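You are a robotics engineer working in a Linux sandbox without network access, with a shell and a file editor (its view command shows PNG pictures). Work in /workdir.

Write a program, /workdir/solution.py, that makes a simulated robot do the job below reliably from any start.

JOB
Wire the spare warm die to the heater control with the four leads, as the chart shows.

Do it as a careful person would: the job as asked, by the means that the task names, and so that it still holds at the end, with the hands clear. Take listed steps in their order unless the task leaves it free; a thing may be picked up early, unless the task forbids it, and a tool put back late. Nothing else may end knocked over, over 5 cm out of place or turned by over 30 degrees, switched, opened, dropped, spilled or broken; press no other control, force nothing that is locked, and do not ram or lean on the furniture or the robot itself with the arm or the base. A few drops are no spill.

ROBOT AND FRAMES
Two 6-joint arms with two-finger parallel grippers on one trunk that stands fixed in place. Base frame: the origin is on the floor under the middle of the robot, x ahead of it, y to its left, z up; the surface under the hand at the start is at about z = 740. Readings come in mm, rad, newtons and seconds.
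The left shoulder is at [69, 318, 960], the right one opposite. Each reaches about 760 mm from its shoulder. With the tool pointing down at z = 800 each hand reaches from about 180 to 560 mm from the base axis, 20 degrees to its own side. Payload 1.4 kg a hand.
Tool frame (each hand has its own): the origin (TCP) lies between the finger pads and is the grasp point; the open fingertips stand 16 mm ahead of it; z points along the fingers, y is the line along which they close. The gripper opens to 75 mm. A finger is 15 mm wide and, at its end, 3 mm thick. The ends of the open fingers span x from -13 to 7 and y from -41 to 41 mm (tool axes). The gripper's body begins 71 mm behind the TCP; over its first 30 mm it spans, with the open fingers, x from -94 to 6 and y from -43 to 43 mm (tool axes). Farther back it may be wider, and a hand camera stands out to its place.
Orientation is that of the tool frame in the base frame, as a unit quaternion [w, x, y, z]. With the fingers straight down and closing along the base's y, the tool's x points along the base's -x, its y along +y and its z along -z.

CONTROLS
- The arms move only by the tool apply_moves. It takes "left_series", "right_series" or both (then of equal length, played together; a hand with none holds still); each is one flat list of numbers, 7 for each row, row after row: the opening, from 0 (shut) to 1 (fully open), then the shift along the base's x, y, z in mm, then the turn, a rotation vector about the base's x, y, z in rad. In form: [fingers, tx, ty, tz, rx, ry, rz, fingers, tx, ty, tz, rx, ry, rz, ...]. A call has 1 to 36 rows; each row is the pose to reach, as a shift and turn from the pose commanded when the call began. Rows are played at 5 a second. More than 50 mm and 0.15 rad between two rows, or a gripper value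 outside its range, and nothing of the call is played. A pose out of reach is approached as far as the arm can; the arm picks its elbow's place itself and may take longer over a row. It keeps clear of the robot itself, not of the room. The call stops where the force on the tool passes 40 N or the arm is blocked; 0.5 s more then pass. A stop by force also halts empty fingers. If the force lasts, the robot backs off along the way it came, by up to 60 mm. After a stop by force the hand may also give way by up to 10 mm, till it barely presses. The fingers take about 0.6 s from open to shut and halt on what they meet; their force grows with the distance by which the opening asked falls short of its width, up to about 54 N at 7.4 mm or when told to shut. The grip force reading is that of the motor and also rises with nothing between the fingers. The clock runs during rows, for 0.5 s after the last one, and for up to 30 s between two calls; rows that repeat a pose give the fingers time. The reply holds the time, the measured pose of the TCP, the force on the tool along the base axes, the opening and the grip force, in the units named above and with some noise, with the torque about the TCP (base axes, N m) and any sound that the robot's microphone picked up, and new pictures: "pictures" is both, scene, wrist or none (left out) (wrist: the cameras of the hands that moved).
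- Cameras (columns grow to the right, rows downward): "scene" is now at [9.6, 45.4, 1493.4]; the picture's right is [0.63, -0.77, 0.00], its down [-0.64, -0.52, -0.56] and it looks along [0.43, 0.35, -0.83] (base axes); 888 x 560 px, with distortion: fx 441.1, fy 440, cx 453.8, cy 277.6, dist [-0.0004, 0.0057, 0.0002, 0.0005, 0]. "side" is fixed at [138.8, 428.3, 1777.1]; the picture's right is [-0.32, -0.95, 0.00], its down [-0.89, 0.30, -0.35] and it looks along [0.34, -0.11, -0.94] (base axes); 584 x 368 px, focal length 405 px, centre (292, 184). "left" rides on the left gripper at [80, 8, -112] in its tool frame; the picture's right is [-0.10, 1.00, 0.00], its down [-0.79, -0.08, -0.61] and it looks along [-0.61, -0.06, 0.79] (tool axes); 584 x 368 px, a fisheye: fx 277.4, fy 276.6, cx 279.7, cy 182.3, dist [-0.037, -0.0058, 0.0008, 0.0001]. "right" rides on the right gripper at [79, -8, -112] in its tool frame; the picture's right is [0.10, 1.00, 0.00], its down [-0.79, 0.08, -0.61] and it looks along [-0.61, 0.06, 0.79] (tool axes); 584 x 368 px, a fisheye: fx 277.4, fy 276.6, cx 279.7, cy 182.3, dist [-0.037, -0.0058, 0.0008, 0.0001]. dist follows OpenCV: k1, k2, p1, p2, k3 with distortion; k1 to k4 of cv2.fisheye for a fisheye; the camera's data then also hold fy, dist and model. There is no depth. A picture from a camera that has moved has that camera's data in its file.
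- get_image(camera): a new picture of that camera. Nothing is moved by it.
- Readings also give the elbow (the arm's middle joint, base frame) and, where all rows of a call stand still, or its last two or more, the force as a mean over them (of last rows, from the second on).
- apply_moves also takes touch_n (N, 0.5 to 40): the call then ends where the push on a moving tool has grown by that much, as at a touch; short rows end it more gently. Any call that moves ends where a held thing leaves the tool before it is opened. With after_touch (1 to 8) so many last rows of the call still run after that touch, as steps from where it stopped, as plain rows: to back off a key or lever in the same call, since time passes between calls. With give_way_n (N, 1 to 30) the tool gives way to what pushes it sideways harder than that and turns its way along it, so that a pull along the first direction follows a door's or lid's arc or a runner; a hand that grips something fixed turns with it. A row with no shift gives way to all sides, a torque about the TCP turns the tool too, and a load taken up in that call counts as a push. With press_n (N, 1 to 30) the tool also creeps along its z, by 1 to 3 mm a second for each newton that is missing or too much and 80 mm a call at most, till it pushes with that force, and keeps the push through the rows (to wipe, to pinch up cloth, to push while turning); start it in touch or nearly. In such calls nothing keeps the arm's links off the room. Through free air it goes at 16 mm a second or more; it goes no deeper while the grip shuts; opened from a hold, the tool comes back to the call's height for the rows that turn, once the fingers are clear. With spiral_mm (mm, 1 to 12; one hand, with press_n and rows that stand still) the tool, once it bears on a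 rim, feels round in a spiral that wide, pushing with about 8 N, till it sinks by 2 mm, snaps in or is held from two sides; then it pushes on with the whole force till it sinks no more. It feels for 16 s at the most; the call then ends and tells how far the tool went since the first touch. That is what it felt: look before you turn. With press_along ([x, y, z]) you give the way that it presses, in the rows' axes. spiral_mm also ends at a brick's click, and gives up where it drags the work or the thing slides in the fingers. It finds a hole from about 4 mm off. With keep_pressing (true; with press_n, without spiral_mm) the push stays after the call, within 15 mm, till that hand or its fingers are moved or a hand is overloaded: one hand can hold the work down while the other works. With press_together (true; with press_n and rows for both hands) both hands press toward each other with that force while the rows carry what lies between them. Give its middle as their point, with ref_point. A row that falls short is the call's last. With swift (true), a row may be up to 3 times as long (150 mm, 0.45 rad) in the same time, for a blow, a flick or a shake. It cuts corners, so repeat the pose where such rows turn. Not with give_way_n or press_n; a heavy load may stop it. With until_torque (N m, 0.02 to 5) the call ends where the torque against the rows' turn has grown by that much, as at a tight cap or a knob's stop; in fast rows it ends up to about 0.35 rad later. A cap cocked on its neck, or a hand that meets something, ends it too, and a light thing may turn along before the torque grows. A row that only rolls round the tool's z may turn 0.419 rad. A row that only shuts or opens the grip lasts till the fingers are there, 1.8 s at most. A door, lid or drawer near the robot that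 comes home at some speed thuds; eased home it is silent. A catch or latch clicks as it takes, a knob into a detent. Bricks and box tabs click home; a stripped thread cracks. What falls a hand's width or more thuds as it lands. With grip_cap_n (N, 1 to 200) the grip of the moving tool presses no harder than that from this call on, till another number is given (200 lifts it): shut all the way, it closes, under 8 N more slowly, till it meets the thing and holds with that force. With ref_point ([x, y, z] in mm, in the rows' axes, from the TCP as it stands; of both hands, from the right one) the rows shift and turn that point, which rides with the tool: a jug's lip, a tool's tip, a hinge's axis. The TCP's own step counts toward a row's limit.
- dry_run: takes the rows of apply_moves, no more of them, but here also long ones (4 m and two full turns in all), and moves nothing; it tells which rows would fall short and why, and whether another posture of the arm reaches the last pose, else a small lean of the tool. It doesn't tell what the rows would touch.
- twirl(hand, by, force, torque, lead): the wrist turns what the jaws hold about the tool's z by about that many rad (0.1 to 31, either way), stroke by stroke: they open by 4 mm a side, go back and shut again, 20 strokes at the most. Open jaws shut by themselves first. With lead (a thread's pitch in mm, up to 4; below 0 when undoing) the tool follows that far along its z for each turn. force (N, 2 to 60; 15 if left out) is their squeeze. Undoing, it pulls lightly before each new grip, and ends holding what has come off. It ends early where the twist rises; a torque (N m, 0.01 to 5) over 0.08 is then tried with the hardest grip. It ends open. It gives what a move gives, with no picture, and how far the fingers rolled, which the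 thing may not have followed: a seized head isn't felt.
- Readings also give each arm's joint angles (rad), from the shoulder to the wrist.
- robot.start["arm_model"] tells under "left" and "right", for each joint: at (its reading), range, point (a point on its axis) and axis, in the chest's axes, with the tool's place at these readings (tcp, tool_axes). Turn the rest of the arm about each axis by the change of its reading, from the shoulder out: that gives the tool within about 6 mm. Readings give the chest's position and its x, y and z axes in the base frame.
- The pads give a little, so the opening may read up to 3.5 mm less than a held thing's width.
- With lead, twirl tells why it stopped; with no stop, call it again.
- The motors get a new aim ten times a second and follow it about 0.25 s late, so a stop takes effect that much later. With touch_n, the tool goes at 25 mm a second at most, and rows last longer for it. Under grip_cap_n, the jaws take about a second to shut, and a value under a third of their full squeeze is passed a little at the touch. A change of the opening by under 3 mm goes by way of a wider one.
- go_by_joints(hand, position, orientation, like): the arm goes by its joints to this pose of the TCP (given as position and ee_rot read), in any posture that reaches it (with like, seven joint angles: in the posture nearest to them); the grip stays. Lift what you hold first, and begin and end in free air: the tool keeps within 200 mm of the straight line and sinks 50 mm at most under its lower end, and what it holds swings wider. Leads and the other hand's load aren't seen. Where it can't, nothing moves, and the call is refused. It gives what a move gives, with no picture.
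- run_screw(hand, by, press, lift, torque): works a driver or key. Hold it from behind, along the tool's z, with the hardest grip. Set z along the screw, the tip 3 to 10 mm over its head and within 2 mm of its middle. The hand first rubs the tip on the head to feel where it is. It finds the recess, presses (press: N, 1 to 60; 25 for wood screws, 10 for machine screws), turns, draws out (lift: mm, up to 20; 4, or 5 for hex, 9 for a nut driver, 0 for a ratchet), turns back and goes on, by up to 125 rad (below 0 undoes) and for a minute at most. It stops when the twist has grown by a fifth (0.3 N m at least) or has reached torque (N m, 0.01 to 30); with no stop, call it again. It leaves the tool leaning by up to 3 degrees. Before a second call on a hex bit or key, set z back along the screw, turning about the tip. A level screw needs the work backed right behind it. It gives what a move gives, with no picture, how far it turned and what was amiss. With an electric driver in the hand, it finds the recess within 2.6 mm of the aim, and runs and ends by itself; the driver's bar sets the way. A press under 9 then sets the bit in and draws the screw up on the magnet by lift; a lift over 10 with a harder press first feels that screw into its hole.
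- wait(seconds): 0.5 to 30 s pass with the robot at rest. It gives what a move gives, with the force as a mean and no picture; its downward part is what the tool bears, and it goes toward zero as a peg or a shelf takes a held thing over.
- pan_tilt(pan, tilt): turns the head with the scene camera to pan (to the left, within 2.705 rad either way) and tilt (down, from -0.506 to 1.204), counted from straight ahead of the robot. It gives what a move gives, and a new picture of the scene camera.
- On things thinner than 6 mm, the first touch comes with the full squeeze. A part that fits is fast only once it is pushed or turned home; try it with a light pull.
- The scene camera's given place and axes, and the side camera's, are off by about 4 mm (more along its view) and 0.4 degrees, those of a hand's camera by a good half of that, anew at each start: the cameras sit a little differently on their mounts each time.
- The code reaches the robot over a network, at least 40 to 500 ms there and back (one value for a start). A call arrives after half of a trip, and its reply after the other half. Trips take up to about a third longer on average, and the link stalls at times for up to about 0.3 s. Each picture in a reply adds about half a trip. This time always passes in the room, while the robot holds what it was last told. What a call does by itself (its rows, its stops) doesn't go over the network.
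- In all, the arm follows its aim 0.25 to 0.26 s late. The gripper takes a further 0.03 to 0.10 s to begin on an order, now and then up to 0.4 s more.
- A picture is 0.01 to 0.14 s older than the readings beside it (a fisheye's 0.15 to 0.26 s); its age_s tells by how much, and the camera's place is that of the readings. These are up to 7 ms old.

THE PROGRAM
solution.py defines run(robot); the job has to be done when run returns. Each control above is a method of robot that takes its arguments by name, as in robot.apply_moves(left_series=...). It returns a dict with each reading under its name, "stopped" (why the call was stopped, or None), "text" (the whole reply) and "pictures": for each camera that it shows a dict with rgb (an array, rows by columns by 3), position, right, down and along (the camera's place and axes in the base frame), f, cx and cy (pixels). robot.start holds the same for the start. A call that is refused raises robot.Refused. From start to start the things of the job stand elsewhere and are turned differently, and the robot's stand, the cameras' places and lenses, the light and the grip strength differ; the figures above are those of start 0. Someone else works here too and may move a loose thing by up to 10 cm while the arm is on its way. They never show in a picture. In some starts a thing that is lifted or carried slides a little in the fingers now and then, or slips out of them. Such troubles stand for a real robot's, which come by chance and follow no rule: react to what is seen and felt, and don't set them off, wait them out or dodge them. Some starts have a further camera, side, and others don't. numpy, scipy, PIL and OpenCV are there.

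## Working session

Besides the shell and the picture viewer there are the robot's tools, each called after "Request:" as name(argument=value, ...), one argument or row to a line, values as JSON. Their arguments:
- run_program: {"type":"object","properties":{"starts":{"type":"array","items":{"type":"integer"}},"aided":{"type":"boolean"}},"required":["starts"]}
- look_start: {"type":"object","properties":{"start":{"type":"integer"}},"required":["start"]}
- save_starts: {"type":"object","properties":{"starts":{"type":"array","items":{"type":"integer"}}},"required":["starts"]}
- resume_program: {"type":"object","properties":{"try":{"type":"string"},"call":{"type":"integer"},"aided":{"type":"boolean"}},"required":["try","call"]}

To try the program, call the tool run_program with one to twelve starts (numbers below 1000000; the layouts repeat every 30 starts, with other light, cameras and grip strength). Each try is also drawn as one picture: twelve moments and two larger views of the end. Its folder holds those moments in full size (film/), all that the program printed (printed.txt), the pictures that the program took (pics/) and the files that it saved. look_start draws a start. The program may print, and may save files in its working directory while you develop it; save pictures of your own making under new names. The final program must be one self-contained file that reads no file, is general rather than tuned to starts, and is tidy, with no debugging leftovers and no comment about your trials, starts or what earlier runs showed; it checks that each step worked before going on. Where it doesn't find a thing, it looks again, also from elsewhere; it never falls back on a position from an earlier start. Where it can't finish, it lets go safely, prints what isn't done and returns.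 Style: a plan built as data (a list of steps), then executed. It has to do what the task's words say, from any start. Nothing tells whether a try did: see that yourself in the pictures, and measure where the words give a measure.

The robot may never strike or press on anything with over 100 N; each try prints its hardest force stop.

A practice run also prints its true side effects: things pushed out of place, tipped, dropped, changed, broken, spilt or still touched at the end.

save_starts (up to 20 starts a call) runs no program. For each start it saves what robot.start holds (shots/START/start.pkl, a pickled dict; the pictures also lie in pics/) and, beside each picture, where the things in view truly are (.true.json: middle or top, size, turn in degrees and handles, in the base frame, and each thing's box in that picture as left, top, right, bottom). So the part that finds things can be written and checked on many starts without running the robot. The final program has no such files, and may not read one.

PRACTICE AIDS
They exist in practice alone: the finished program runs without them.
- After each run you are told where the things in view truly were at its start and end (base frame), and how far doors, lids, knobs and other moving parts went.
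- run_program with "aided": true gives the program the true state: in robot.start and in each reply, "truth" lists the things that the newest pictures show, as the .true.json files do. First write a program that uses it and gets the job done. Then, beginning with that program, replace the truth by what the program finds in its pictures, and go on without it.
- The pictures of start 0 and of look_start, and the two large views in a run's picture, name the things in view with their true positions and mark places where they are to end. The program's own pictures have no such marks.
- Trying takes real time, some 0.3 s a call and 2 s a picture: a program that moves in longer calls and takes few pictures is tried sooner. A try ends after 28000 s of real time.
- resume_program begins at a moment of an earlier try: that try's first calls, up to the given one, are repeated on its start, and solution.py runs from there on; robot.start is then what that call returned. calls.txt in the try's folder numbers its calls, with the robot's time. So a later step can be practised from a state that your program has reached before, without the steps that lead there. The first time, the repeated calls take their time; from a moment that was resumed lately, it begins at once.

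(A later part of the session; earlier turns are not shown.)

Request:
run_program(
  starts=[110,111,112,113,114,116,117,118],
  aided=true,
)

```text
start 110: the program ran to its end; ended at 762 s after 404 calls; force stops 0; side effects: none; picture: runs/036_start110/film.png
truly, at the start (base frame, mm): red lead middle [499.0, 272.0, 746.0]; red plug middle [517.0, 513.0, 747.0], turned -164.0 degrees; red plug middle [509.0, 33.0, 747.0], turned -165.0 degrees; orange lead middle [413.0, 182.0, 743.0]; orange plug middle [362.0, 415.0, 748.0], turned 110.0 degrees; orange plug middle [446.0, -56.0, 747.0], turned -84.0 degrees; green lead middle [516.0, 404.0, 743.0]; green plug middle [535.0, 653.0, 747.0], turned 75.0 degrees; green plug middle [496.0, 155.0, 747.0], turned -88.0 degrees; blue lead middle [351.0, 272.0, 743.0]; blue plug middle [407.0, 516.0, 747.0], turned 57.0 degrees; blue plug middle [294.0, 29.0, 747.0], turned -84.0 degrees
truly, at the end (base frame, mm): red lead middle [434.0, 347.0, 760.0]; red plug middle [525.0, 520.0, 785.0], turned 125.0 degrees; red plug middle [525.0, 188.0, 785.0], turned -132.0 degrees; orange lead middle [406.0, 377.0, 759.0]; orange plug middle [525.0, 472.0, 785.0], turned -86.0 degrees; orange plug middle [524.0, 284.0, 784.0], turned -171.0 degrees; green lead middle [422.0, 293.0, 765.0]; green plug middle [535.0, 424.0, 785.0], turned -117.0 degrees; green plug middle [535.0, 140.0, 785.0], turned 126.0 degrees; blue lead middle [399.0, 302.0, 764.0]; blue plug middle [535.0, 376.0, 785.0], turned -158.0 degrees; blue plug middle [535.0, 236.0, 785.0], turned -167.0 degrees
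All four leads are plugged in as the chart shows. calls 404 cpu 30

start 111: the program ran to its end; ended at 626 s after 360 calls; force stops 0; side effects: none; picture: runs/036_start111/film.png
truly, at the start (base frame, mm): red lead middle [433.0, 203.0, 743.0]; red plug middle [452.0, 441.0, 747.0], turned 124.0 degrees; red plug middle [416.0, -37.0, 747.0], turned -141.0 degrees; orange lead middle [340.0, 362.0, 743.0]; orange plug middle [323.0, 601.0, 747.0], turned 121.0 degrees; orange plug middle [360.0, 122.0, 747.0], turned -125.0 degrees; green lead middle [515.0, 268.0, 743.0]; green plug middle [508.0, 518.0, 747.0], turned 80.0 degrees; green plug middle [521.0, 18.0, 747.0], turned -83.0 degrees; blue lead middle [469.0, 364.0, 743.0]; blue plug middle [473.0, 614.0, 747.0], turned 67.0 degrees; blue plug middle [463.0, 114.0, 747.0], turned -72.0 degrees
truly, at the end (base frame, mm): red lead middle [431.0, 355.0, 765.0]; red plug middle [525.0, 520.0, 785.0], turned 144.0 degrees; red plug middle [525.0, 188.0, 785.0], turned -163.0 degrees; orange lead middle [405.0, 379.0, 763.0]; orange plug middle [525.0, 472.0, 784.0], turned 162.0 degrees; orange plug middle [525.0, 284.0, 784.0], turned 179.0 degrees; green lead middle [420.0, 282.0, 761.0]; green plug middle [535.0, 424.0, 785.0], turned -98.0 degrees; green plug middle [535.0, 140.0, 785.0], turned 152.0 degrees; blue lead middle [399.0, 306.0, 763.0]; blue plug middle [535.0, 376.0, 785.0], turned 160.0 degrees; blue plug middle [535.0, 236.0, 785.0], turned -119.0 degrees
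All four leads are plugged in as the chart shows. calls 360 cpu 28

start 112: the program ran to its end; ended at 838 s after 479 calls; force stops 0; side effects: none; picture: runs/036_start112/film.png
truly, at the start (base frame, mm): red lead middle [471.0, 252.0, 743.0]; red plug middle [519.0, 486.0, 747.0], turned 118.0 degrees; red plug middle [424.0, 16.0, 747.0], turned -148.0 degrees; orange lead middle [405.0, 354.0, 744.0]; orange plug middle [445.0, 587.0, 747.0], turned 167.0 degrees; orange plug middle [347.0, 122.0, 747.0], turned 170.0 degrees; green lead middle [502.0, 395.0, 744.0]; green plug middle [490.0, 645.0, 747.0], turned 126.0 degrees; green plug middle [527.0, 147.0, 747.0], turned -42.0 degrees; blue lead middle [382.0, 411.0, 743.0]; blue plug middle [363.0, 661.0, 747.0], turned 67.0 degrees; blue plug middle [400.0, 161.0, 747.0], turned 48.0 degrees; wiring chart middle [762.0, 335.0, 903.0], turned -98.0 degrees
truly, at the end (base frame, mm): red lead middle [436.0, 343.0, 765.0]; red plug middle [525.0, 520.0, 785.0], turned 91.0 degrees; red plug middle [525.0, 188.0, 785.0], turned -175.0 degrees; orange lead middle [411.0, 394.0, 763.0]; orange plug middle [525.0, 472.0, 785.0], turned 155.0 degrees; orange plug middle [525.0, 284.0, 785.0], turned -123.0 degrees; green lead middle [423.0, 291.0, 759.0]; green plug middle [535.0, 424.0, 785.0], turned 127.0 degrees; green plug middle [535.0, 140.0, 785.0], turned 119.0 degrees; blue lead middle [400.0, 303.0, 761.0]; blue plug middle [535.0, 376.0, 785.0], turned -161.0 degrees; blue plug middle [535.0, 236.0, 785.0], turned -115.0 degrees
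All four leads are plugged in as the chart shows. calls 479 cpu 40

start 113: the program ran to its end; ended at 939 s after 488 calls; force stops 0; side effects: none; picture: runs/036_start113/film.png
truly, at the start (base frame, mm): red lead middle [522.0, 250.0, 744.0]; red plug middle [528.0, 488.0, 747.0], turned 85.0 degrees; red plug middle [526.0, 11.0, 747.0], turned -162.0 degrees; orange lead middle [339.0, 371.0, 743.0]; orange plug middle [325.0, 610.0, 747.0], turned 120.0 degrees; orange plug middle [355.0, 131.0, 747.0], turned -125.0 degrees; green lead middle [507.0, 452.0, 744.0]; green plug middle [511.0, 701.0, 747.0], turned 56.0 degrees; green plug middle [503.0, 204.0, 747.0], turned -87.0 degrees; blue lead middle [458.0, 299.0, 743.0]; blue plug middle [430.0, 547.0, 747.0], turned 74.0 degrees; blue plug middle [485.0, 50.0, 747.0], turned -65.0 degrees
truly, at the end (base frame, mm): red lead middle [435.0, 347.0, 764.0]; red plug middle [524.0, 520.0, 784.0], turned 163.0 degrees; red plug middle [525.0, 188.0, 785.0], turned -159.0 degrees; orange lead middle [407.0, 369.0, 762.0]; orange plug middle [525.0, 472.0, 785.0], turned -166.0 degrees; orange plug middle [525.0, 284.0, 785.0], turned -178.0 degrees; green lead middle [429.0, 305.0, 769.0]; green plug middle [535.0, 424.0, 785.0], turned -179.0 degrees; green plug middle [535.0, 140.0, 785.0], turned -90.0 degrees; blue lead middle [401.0, 318.0, 768.0]; blue plug middle [535.0, 376.0, 785.0], turned -126.0 degrees; blue plug middle [535.0, 236.0, 785.0], turned 172.0 degrees
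All four leads are plugged in as the chart shows. calls 488 cpu 36

start 114: the program ran to its end; ended at 1840 s after 935 calls; force stops 0; side effects: none; picture: runs/036_start114/film.png
truly, at the start (base frame, mm): red lead middle [452.0, 140.0, 743.0]; red plug middle [254.0, 274.0, 747.0], turned -17.0 degrees; red plug middle [652.0, 7.0, 747.0], turned -80.0 degrees; orange lead middle [335.0, 50.0, 743.0]; orange plug middle [197.0, 246.0, 747.0], turned 152.0 degrees; orange plug middle [475.0, -145.0, 747.0], turned -93.0 degrees; green lead middle [359.0, 314.0, 743.0]; green plug middle [196.0, 504.0, 747.0], turned 132.0 degrees; green plug middle [535.0, 137.0, 747.0], turned -46.0 degrees; blue lead middle [347.0, 146.0, 743.0]; blue plug middle [197.0, 344.0, 747.0], turned -108.0 degrees; blue plug middle [517.0, -40.0, 747.0], turned -112.0 degrees; wiring chart middle [516.0, 469.0, 903.0], turned -46.0 degrees
truly, at the end (base frame, mm): red lead middle [361.0, 259.0, 782.0]; red plug middle [286.0, 384.0, 786.0], turned -44.0 degrees; red plug middle [520.0, 151.0, 785.0], turned 112.0 degrees; orange lead middle [317.0, 190.0, 760.0]; orange plug middle [320.0, 351.0, 785.0], turned -58.0 degrees; orange plug middle [453.0, 218.0, 785.0], turned -71.0 degrees; green lead middle [409.0, 185.0, 767.0]; green plug middle [361.0, 325.0, 785.0], turned -46.0 degrees; green plug middle [562.0, 124.0, 785.0], turned 135.0 degrees; blue lead middle [371.0, 250.0, 781.0]; blue plug middle [395.0, 290.0, 785.0], turned -44.0 degrees; blue plug middle [494.0, 191.0, 785.0], turned -63.0 degrees
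All four leads are plugged in as the chart shows. calls 935 cpu 67

start 116: the program ran to its end; ended at 660 s after 368 calls; force stops 0; side effects: none; picture: runs/036_start116/film.png
truly, at the start (base frame, mm): red lead middle [488.0, 275.0, 743.0]; red plug middle [466.0, 516.0, 747.0], turned -99.0 degrees; red plug middle [546.0, 43.0, 747.0], turned -75.0 degrees; orange lead middle [379.0, 254.0, 744.0]; orange plug middle [330.0, 487.0, 747.0], turned -177.0 degrees; orange plug middle [431.0, 23.0, 747.0], turned -160.0 degrees; green lead middle [489.0, 406.0, 743.0]; green plug middle [455.0, 654.0, 747.0], turned 72.0 degrees; green plug middle [504.0, 157.0, 747.0], turned 96.0 degrees; blue lead middle [375.0, 327.0, 743.0]; blue plug middle [373.0, 577.0, 747.0], turned 69.0 degrees; blue plug middle [377.0, 77.0, 747.0], turned -65.0 degrees
truly, at the end (base frame, mm): red lead middle [435.0, 349.0, 758.0]; red plug middle [525.0, 520.0, 785.0], turned -177.0 degrees; red plug middle [525.0, 188.0, 785.0], turned -122.0 degrees; orange lead middle [406.0, 378.0, 760.0]; orange plug middle [525.0, 472.0, 785.0], turned 161.0 degrees; orange plug middle [525.0, 284.0, 785.0], turned -176.0 degrees; green lead middle [419.0, 284.0, 762.0]; green plug middle [535.0, 424.0, 785.0], turned -96.0 degrees; green plug middle [535.0, 140.0, 785.0], turned 97.0 degrees; blue lead middle [399.0, 304.0, 762.0]; blue plug middle [535.0, 376.0, 785.0], turned -151.0 degrees; blue plug middle [535.0, 236.0, 785.0], turned 100.0 degrees
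All four leads are plugged in as the chart shows. calls 368 cpu 28

start 117: the program ran to its end; ended at 1008 s after 503 calls; force stops 0; side effects: none; picture: runs/036_start117/film.png
truly, at the start (base frame, mm): red lead middle [482.0, 210.0, 743.0]; red plug middle [439.0, 446.0, 747.0], turned 140.0 degrees; red plug middle [528.0, -25.0, 747.0], turned -126.0 degrees; orange lead middle [332.0, 209.0, 743.0]; orange plug middle [314.0, 448.0, 747.0], turned 121.0 degrees; orange plug middle [351.0, -30.0, 747.0], turned -124.0 degrees; green lead middle [488.0, 302.0, 744.0]; green plug middle [495.0, 552.0, 747.0], turned -94.0 degrees; green plug middle [500.0, 52.0, 747.0], turned 61.0 degrees; blue lead middle [481.0, 443.0, 743.0]; blue plug middle [440.0, 690.0, 747.0], turned 77.0 degrees; blue plug middle [520.0, 196.0, 747.0], turned -62.0 degrees
truly, at the end (base frame, mm): red lead middle [432.0, 348.0, 767.0]; red plug middle [525.0, 519.0, 785.0], turned 112.0 degrees; red plug middle [524.0, 188.0, 784.0], turned 164.0 degrees; orange lead middle [403.0, 380.0, 769.0]; orange plug middle [525.0, 472.0, 785.0], turned 136.0 degrees; orange plug middle [525.0, 284.0, 784.0], turned 162.0 degrees; green lead middle [416.0, 285.0, 762.0]; green plug middle [535.0, 424.0, 785.0], turned -133.0 degrees; green plug middle [535.0, 140.0, 785.0], turned -91.0 degrees; blue lead middle [400.0, 315.0, 769.0]; blue plug middle [534.0, 376.0, 785.0], turned 117.0 degrees; blue plug middle [535.0, 236.0, 785.0], turned -90.0 degrees
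All four leads are plugged in as the chart shows. calls 503 cpu 36

start 118: the program ran to its end; ended at 963 s after 524 calls; force stops 0; side effects: none; picture: runs/036_start118/film.png
truly, at the start (base frame, mm): red lead middle [558.0, 108.0, 743.0]; red plug middle [389.0, 278.0, 747.0], turned 173.0 degrees; red plug middle [728.0, -61.0, 747.0], turned -92.0 degrees; orange lead middle [445.0, -47.0, 743.0]; orange plug middle [294.0, 140.0, 747.0], turned 156.0 degrees; orange plug middle [596.0, -233.0, 747.0], turned -90.0 degrees; green lead middle [401.0, 266.0, 743.0]; green plug middle [262.0, 475.0, 747.0], turned -176.0 degrees; green plug middle [567.0, 78.0, 747.0], turned -107.0 degrees; blue lead middle [366.0, 108.0, 743.0]; blue plug middle [202.0, 297.0, 747.0], turned 109.0 degrees; blue plug middle [529.0, -81.0, 747.0], turned -30.0 degrees; wiring chart middle [651.0, 351.0, 903.0], turned -48.0 degrees
truly, at the end (base frame, mm): red lead middle [407.0, 132.0, 766.0]; red plug middle [357.0, 314.0, 785.0], turned 97.0 degrees; red plug middle [591.0, 80.0, 786.0], turned 124.0 degrees; orange lead middle [373.0, 129.0, 764.0]; orange plug middle [391.0, 281.0, 785.0], turned -74.0 degrees; orange plug middle [524.0, 148.0, 785.0], turned -133.0 degrees; green lead middle [449.0, 75.0, 761.0]; green plug middle [432.0, 254.0, 785.0], turned -61.0 degrees; green plug middle [633.0, 53.0, 785.0], turned 136.0 degrees; blue lead middle [421.0, 74.0, 761.0]; blue plug middle [466.0, 220.0, 785.0], turned -62.0 degrees; blue plug middle [565.0, 121.0, 785.0], turned -100.0 degrees
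All four leads are plugged in as the chart shows. calls 524 cpu 34
```

```bash
cd /workdir; python3 dev/sum.py 036 | sed 's/[0-9]*:risk[0-9]* //g; s/the \(red\|blue\|green\|orange\) \(lead\|plug\) //g' | cut -c1-2500; grep -h "heard" runs/036*/debug.txt | grep -v snap; python3 dev/maps.py 036_start114 30 940 4
```

```text
036_start110 33:P g>T1 * 74:C g 95:M g 103:<<is not properly in the fingers>> 111:C g 131:P g>D * 183:P r>C * 222:P r>H1 * 255:P o>A * 293:P o>H2 * 324:P b>B * 369:P b>T2 * 404:<<All four leads are plugged in as the chart shows.>>

036_start111 35:M g 54:P g>T1 * 88:P g>D * 131:P b>T2 * 173:P b>B * 209:P r>C * 249:P r>H1 * 283:P o>H2 * 321:P o>A * 360:<<All four leads are plugged in as the chart shows.>>

036_start112 34:M g 51:C g 68:P g>T1 * 104:M g 125:P g>D 143:<<does not sit well in the fingers>> 156:P g>D * 198:M r 221:P r>C * 263:P r>H1 * 298:P o>H2 * 338:C o 354:P o>A * 393:P b>B * 436:P b>T2 * 479:<<All four leads are plugged in as the chart shows.>>

036_start113 35:M r 73:C r 90:P r>C * 121:P r>H1 * 156:P g>T1 * 198:C g 220:P g>D 239:<<does not sit well in the fingers>> 251:P g>D * 292:P b>T2 * 340:P b>B * 381:P o>H2 * 417:P o>A * 488:<<All four leads are plugged in as the chart shows.>>

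036_start114 32:M g 52:C g 71:P g>D * 109:P g>T1 * 151:C r 199:P r>C * 236:C r 255:P r>H1 roll20 268:<<does not sit well in the fingers>> 282:M r 324:M r 348:<<Could not plug in the red lead: it is put off>> 348:P b>B * 392:C b 400:<<is not properly in the fingers>> 409:C b 426:<<the arm did not get where it was sent>> 435:C b 457:C b 478:C b 498:P b>T2 502:<<is not where it was>> 506:C b 510:<<is not where it was>> 514:<<Could not plug in the blue lead: it is put off>> 514:P o>A * 553:C o 575:M o 598:P o>H2 roll5 * 630:M r 654:P r>H1 roll20 684:<<does not sit well in the fingers>> 700:P r>H1 707:<<does not sit well in the fingers>> 715:P r>H1 722:<<is not properly in the fingers>> 730:P r>H1 roll20 * 801:C b 811:<<the arm did not get where it was sent>> 820:C b 842:C b 853:<<the arm did not get where it was sent>> 861:P b>T2 * 935:<<All four leads are plugged in as the chart shows.>>

036_start116 34:P r>C 38:<<there is no room for the hand at the red lead>> 38:C r 56:P r>C * 86:P r>H1 * 122:P g>T1 * 168:P g>D * 208:P o>H2 * 244:P o>A * 279:P b>B * 330:P b>T2 * 368:<<All four leads are plugged in as the chart shows.>>

036_start117 33:P g>T1 * 76:M g 98:P g>D * 175:P r>C * 212:P r>H1 * 243:C b 263:P b>T2 * 315:P b>B 345:<<does not sit well in the fingers>> 356:P b>B * 400:P o>H2 * 436:P o>A * 503:<<All four leads are plugged in as the chart shows.>>

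036_start118 33:C g 52:M g 71:P g>T1 * 105:C g 126:C g 145:P g>D roll-20 * 196:C r 220:P r>H1 * 252:C r 272:C r 291:M r 312:P r>C roll-10 * 348:P b>B * 390:P b>T2 * 429:M o 452:P o>A * 492:P o>H2 * 524:<<All four leads are plugged in as the chart shows.>>
```

View /workdir/tmp/a.png

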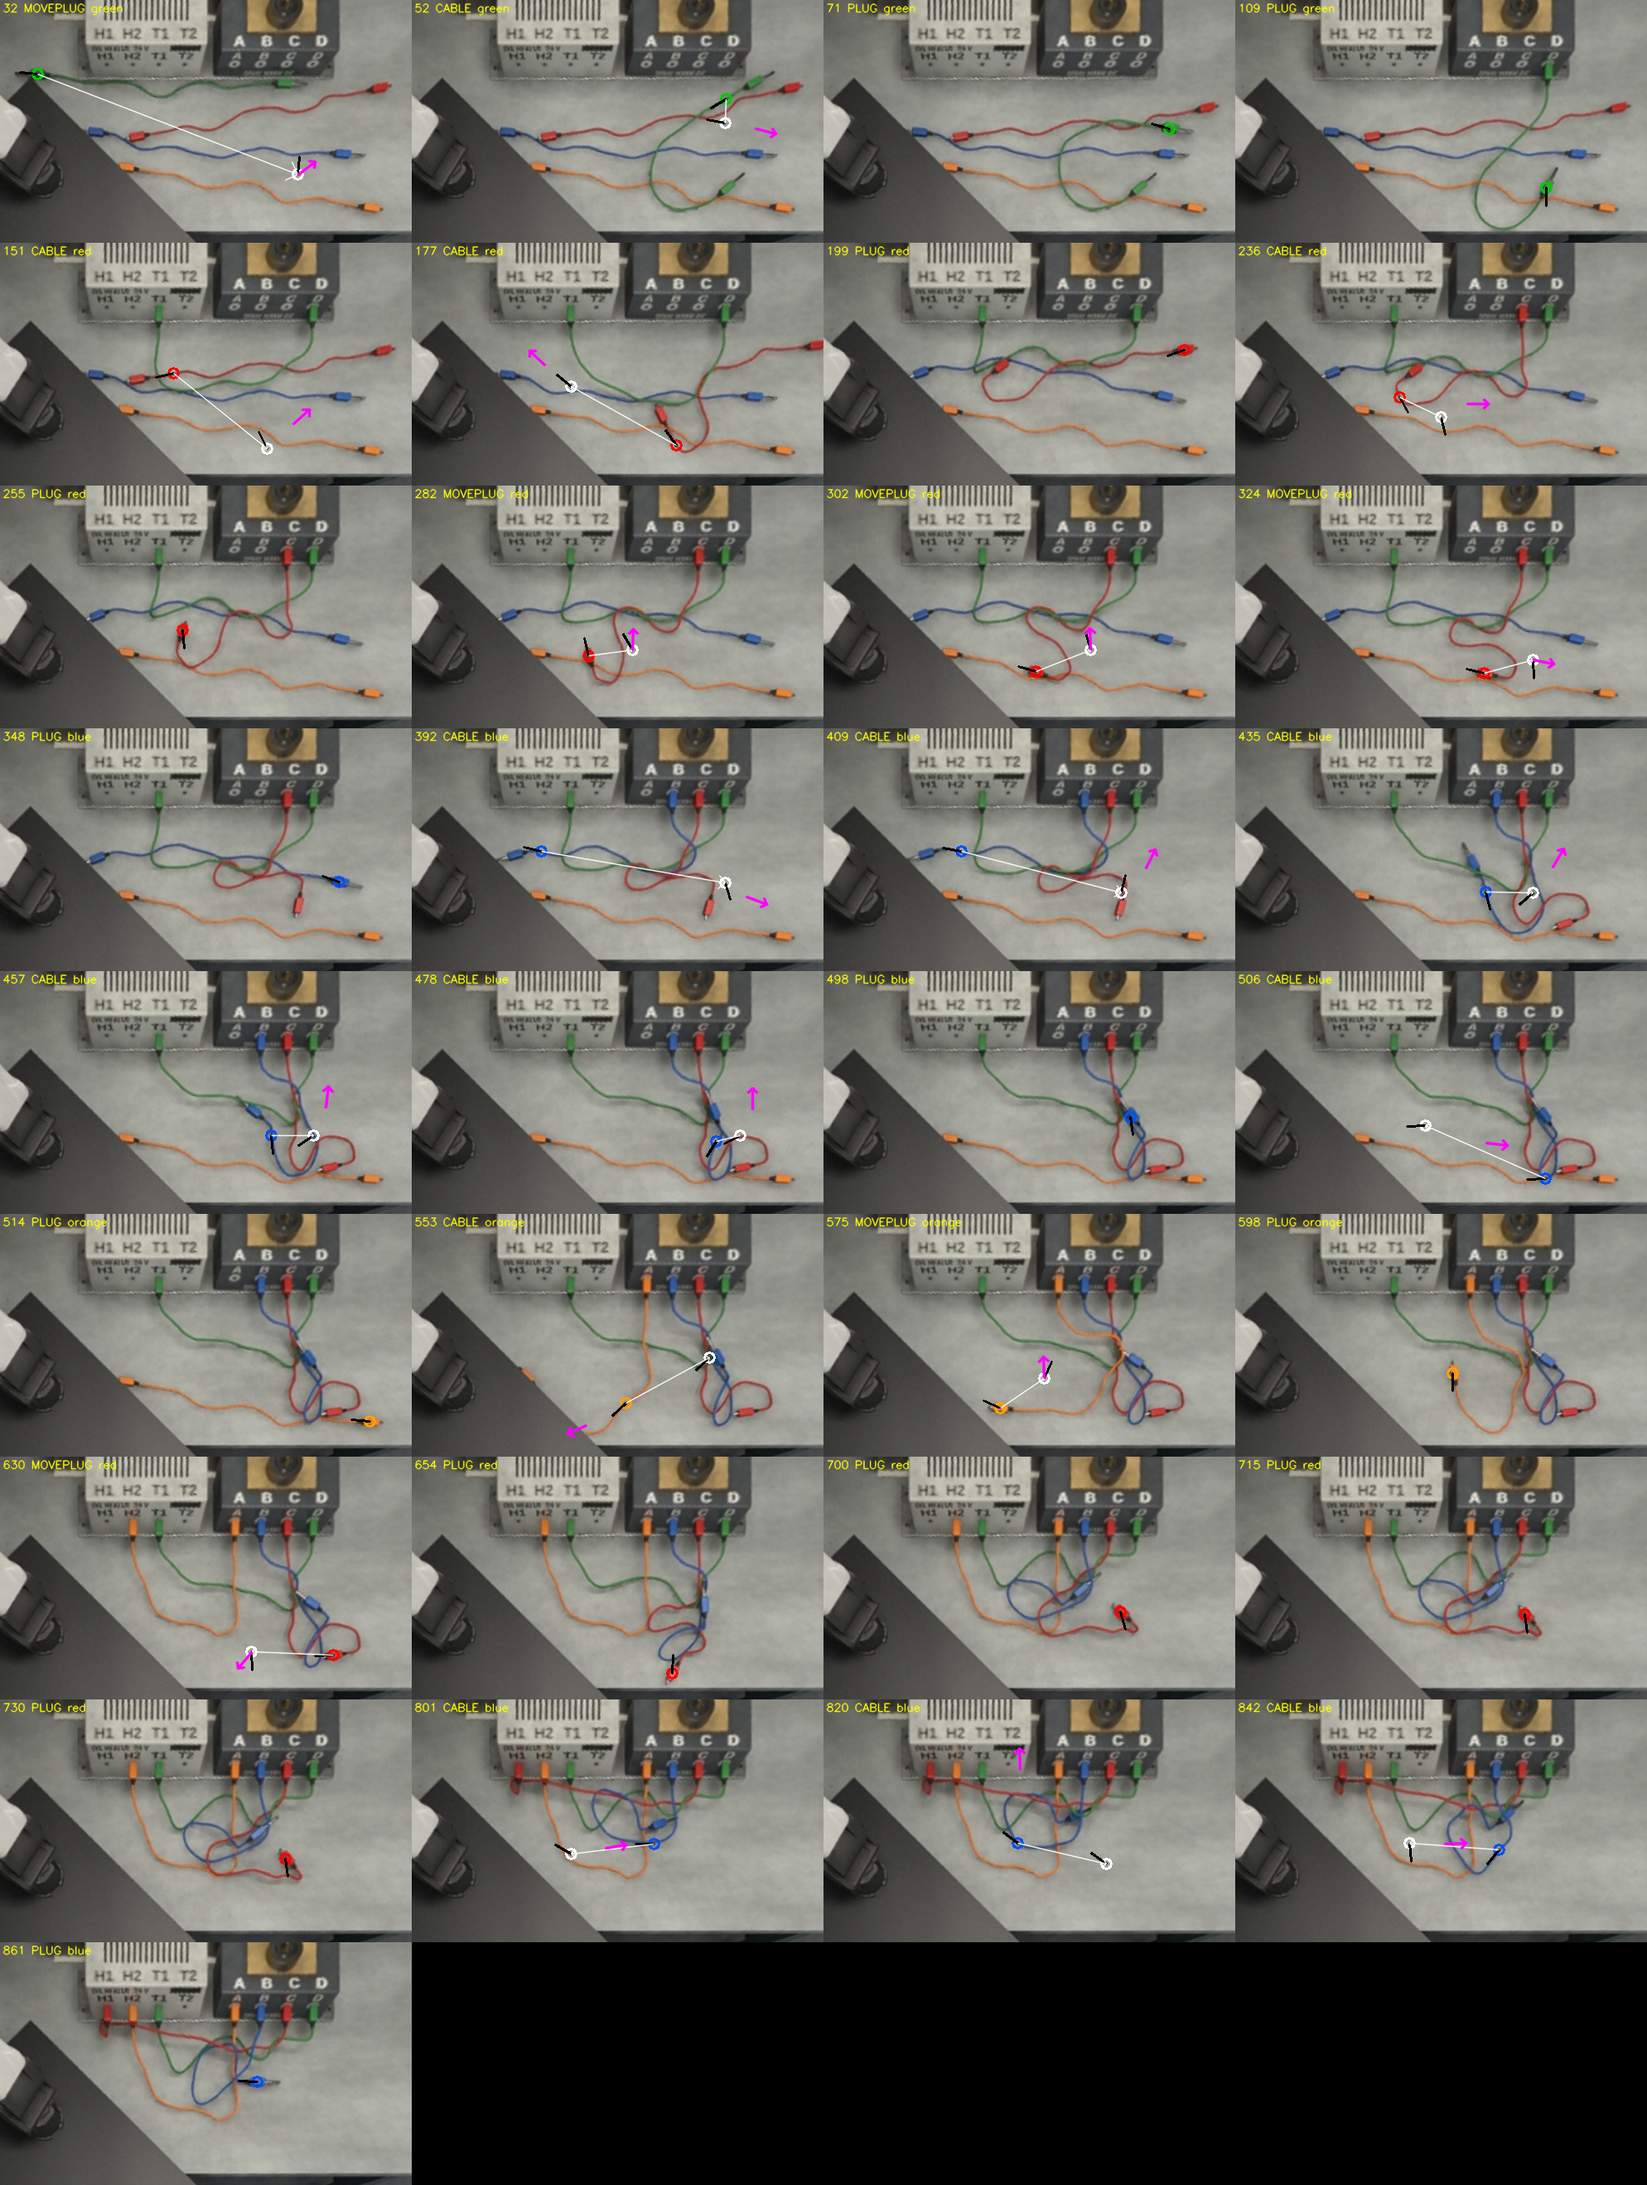

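```bash
cd /workdir; for a in "112 125 143" "113 220 239" "117 315 345" "114 255 268" "114 654 684" "114 700 722"; do set -- $a; echo "== $1"; awk -F'[][]' -v a=$2 -v b=$3 '$2>=a && $2<=b' runs/036_start$1/debug.txt | grep "refit\|trail\|shut\|off\|COVERED\|PLUG\|fits" | cut -c1-110; done; cat tmp/q4.py
```

```text
== 112
[125]   PLUG green [-200. -280.  -81.] -> D style 37 0 0  (0.0, 0.0)
[129]      fits [1.0, 0.98, 0.95]
[130]      fits [0.9, 0.9, 0.81]
[133]      shut 13.0
[133]      refit [-0.5  0.3  1.5] hold [-12.6  -0.3   9.4] 0.49
[143]      refit [-1.8  0.5  0.8] hold [-10.8  -0.8   8.7] 0.55
== 113
[220]   PLUG green [-137. -241. -114.] -> D style 37 0 12  (0.14, 0.0)
[224]      fits [1.0, 0.9, 0.98]
[225]      fits [0.98, 0.74, 0.87]
[228]      shut 13.2
[228]      refit [-0.5  0.1  2.7] hold [-11.6  -0.1   7. ] 0.72
[239]      refit [ 0.2  0.5 -0.8] hold [-11.8  -0.6   7.9] 0.62
== 117
[315]   PLUG blue [ -99. -213.  -82.] -> B style 37 0 0  (0.0, 0.0)
[319]      fits [0.92, 0.95, 0.9]
[320]      fits [0.81, 0.8, 0.74]
[323]      shut 13.2
[323]      refit [-6.4 -0.   3.7] hold [-5.7  0.   9.1] 0.5
[335]      refit [ 3.  -1.1 -2.8] hold [-8.8  1.2 11.9] 0.78
[345]      refit [-0.7  0.1  0.8] hold [-8.1  1.1 11.1] 0.64
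== 114
[255]   PLUG red [-132.   45.  -18.] -> H1 style 37 0 24  (0.38, 0.0)
[258]      fits [0.95, 0.98, 0.93]
[259]      fits [1.0, 0.98, 0.93]
[262]      shut 13.3
[262]      refit [-9.6 -0.4  1.5] hold [-2.1  0.4  7.9] 0.6
[268]      refit [-4.4 -0.   2.2] hold [2.3 0.4 5.7] 0.61
== 114
[654]   PLUG red [-271. -107.  153.] -> H1 style 37 0 24  (0.38, 0.0)
[658]      fits [0.98, 0.93, 0.9]
[659]      fits [0.95, 0.96, 0.84]
[662]      shut 13.3
[662]      refit [-9.7 -0.3  2.3] hold [-2.5  0.3  6.7] 0.79
[684]      refit [-0.6  0.1  0.6] hold [-1.9  0.2  6.1] 0.81
== 114
[700]   PLUG red [-152. -178.   51.] -> H1 style 37 0 -35  (1.1, 0.0)
[703]      fits [0.82, 1.0, 0.89]
[704]      fits [0.63, 0.7, 0.67]
[707]      shut 13.0
[707]      refit [-2.2  3.5  0.4] hold [-10.4  -3.5   7.1] 0.24
[715]   PLUG red [-158. -164.   42.] -> H1 style 37 0 -35  (1.89, 1.2)
[718]      fits [0.6, 0.5, 0.65]
[719]      fits [0.75, 0.92, 0.89]
[722]      shut 19.5
import sys; sys.path.insert(0,'dev')
from tools import *
run=sys.argv[1]; want=[int(a) for a in sys.argv[2:]]; ims=[]
for n,tag,d in entries(run):
    if n>max(want): break
    if tag in('apply_moves','get_image','pan_tilt') and n in want and d[1].get('pictures'):
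        k,p=list(d[1]['pictures'].items())[0]; im=p['rgb'][:,:,::-1]; ims.append(label(cv2.resize(im,(666,420),interpolation=cv2.INTER_AREA if k=='scene' else cv2.INTER_CUBIC),str(n)))
sheet(ims,2 if len(ims)<=4 else 3)
```

```bash
cd /workdir; ls; wc -l src/*.py; cat dev/mk.sh; ls tries 2>/dev/null | tail -20
```

```text
__pycache__
dev
pics
runs
shots
solution.py
src
start0
tmp
  192 src/a_core.py
  119 src/b_fronts.py
   99 src/c_plugs.py
  172 src/d_survey.py
   47 src/d_tchart.py
   62 src/e_kin.py
  149 src/f_arm.py
  394 src/g_cell.py
   75 src/g_tinsert.py
  408 src/h_skills.py
   37 src/i_run.py
 1754 total
#!/bin/bash
# mk.sh [experiment.py]: build solution.py with the dev harness
cd /workdir; cat src/*.py $1 dev/harness.py > solution.py; python3 -m py_compile solution.py && echo built
```

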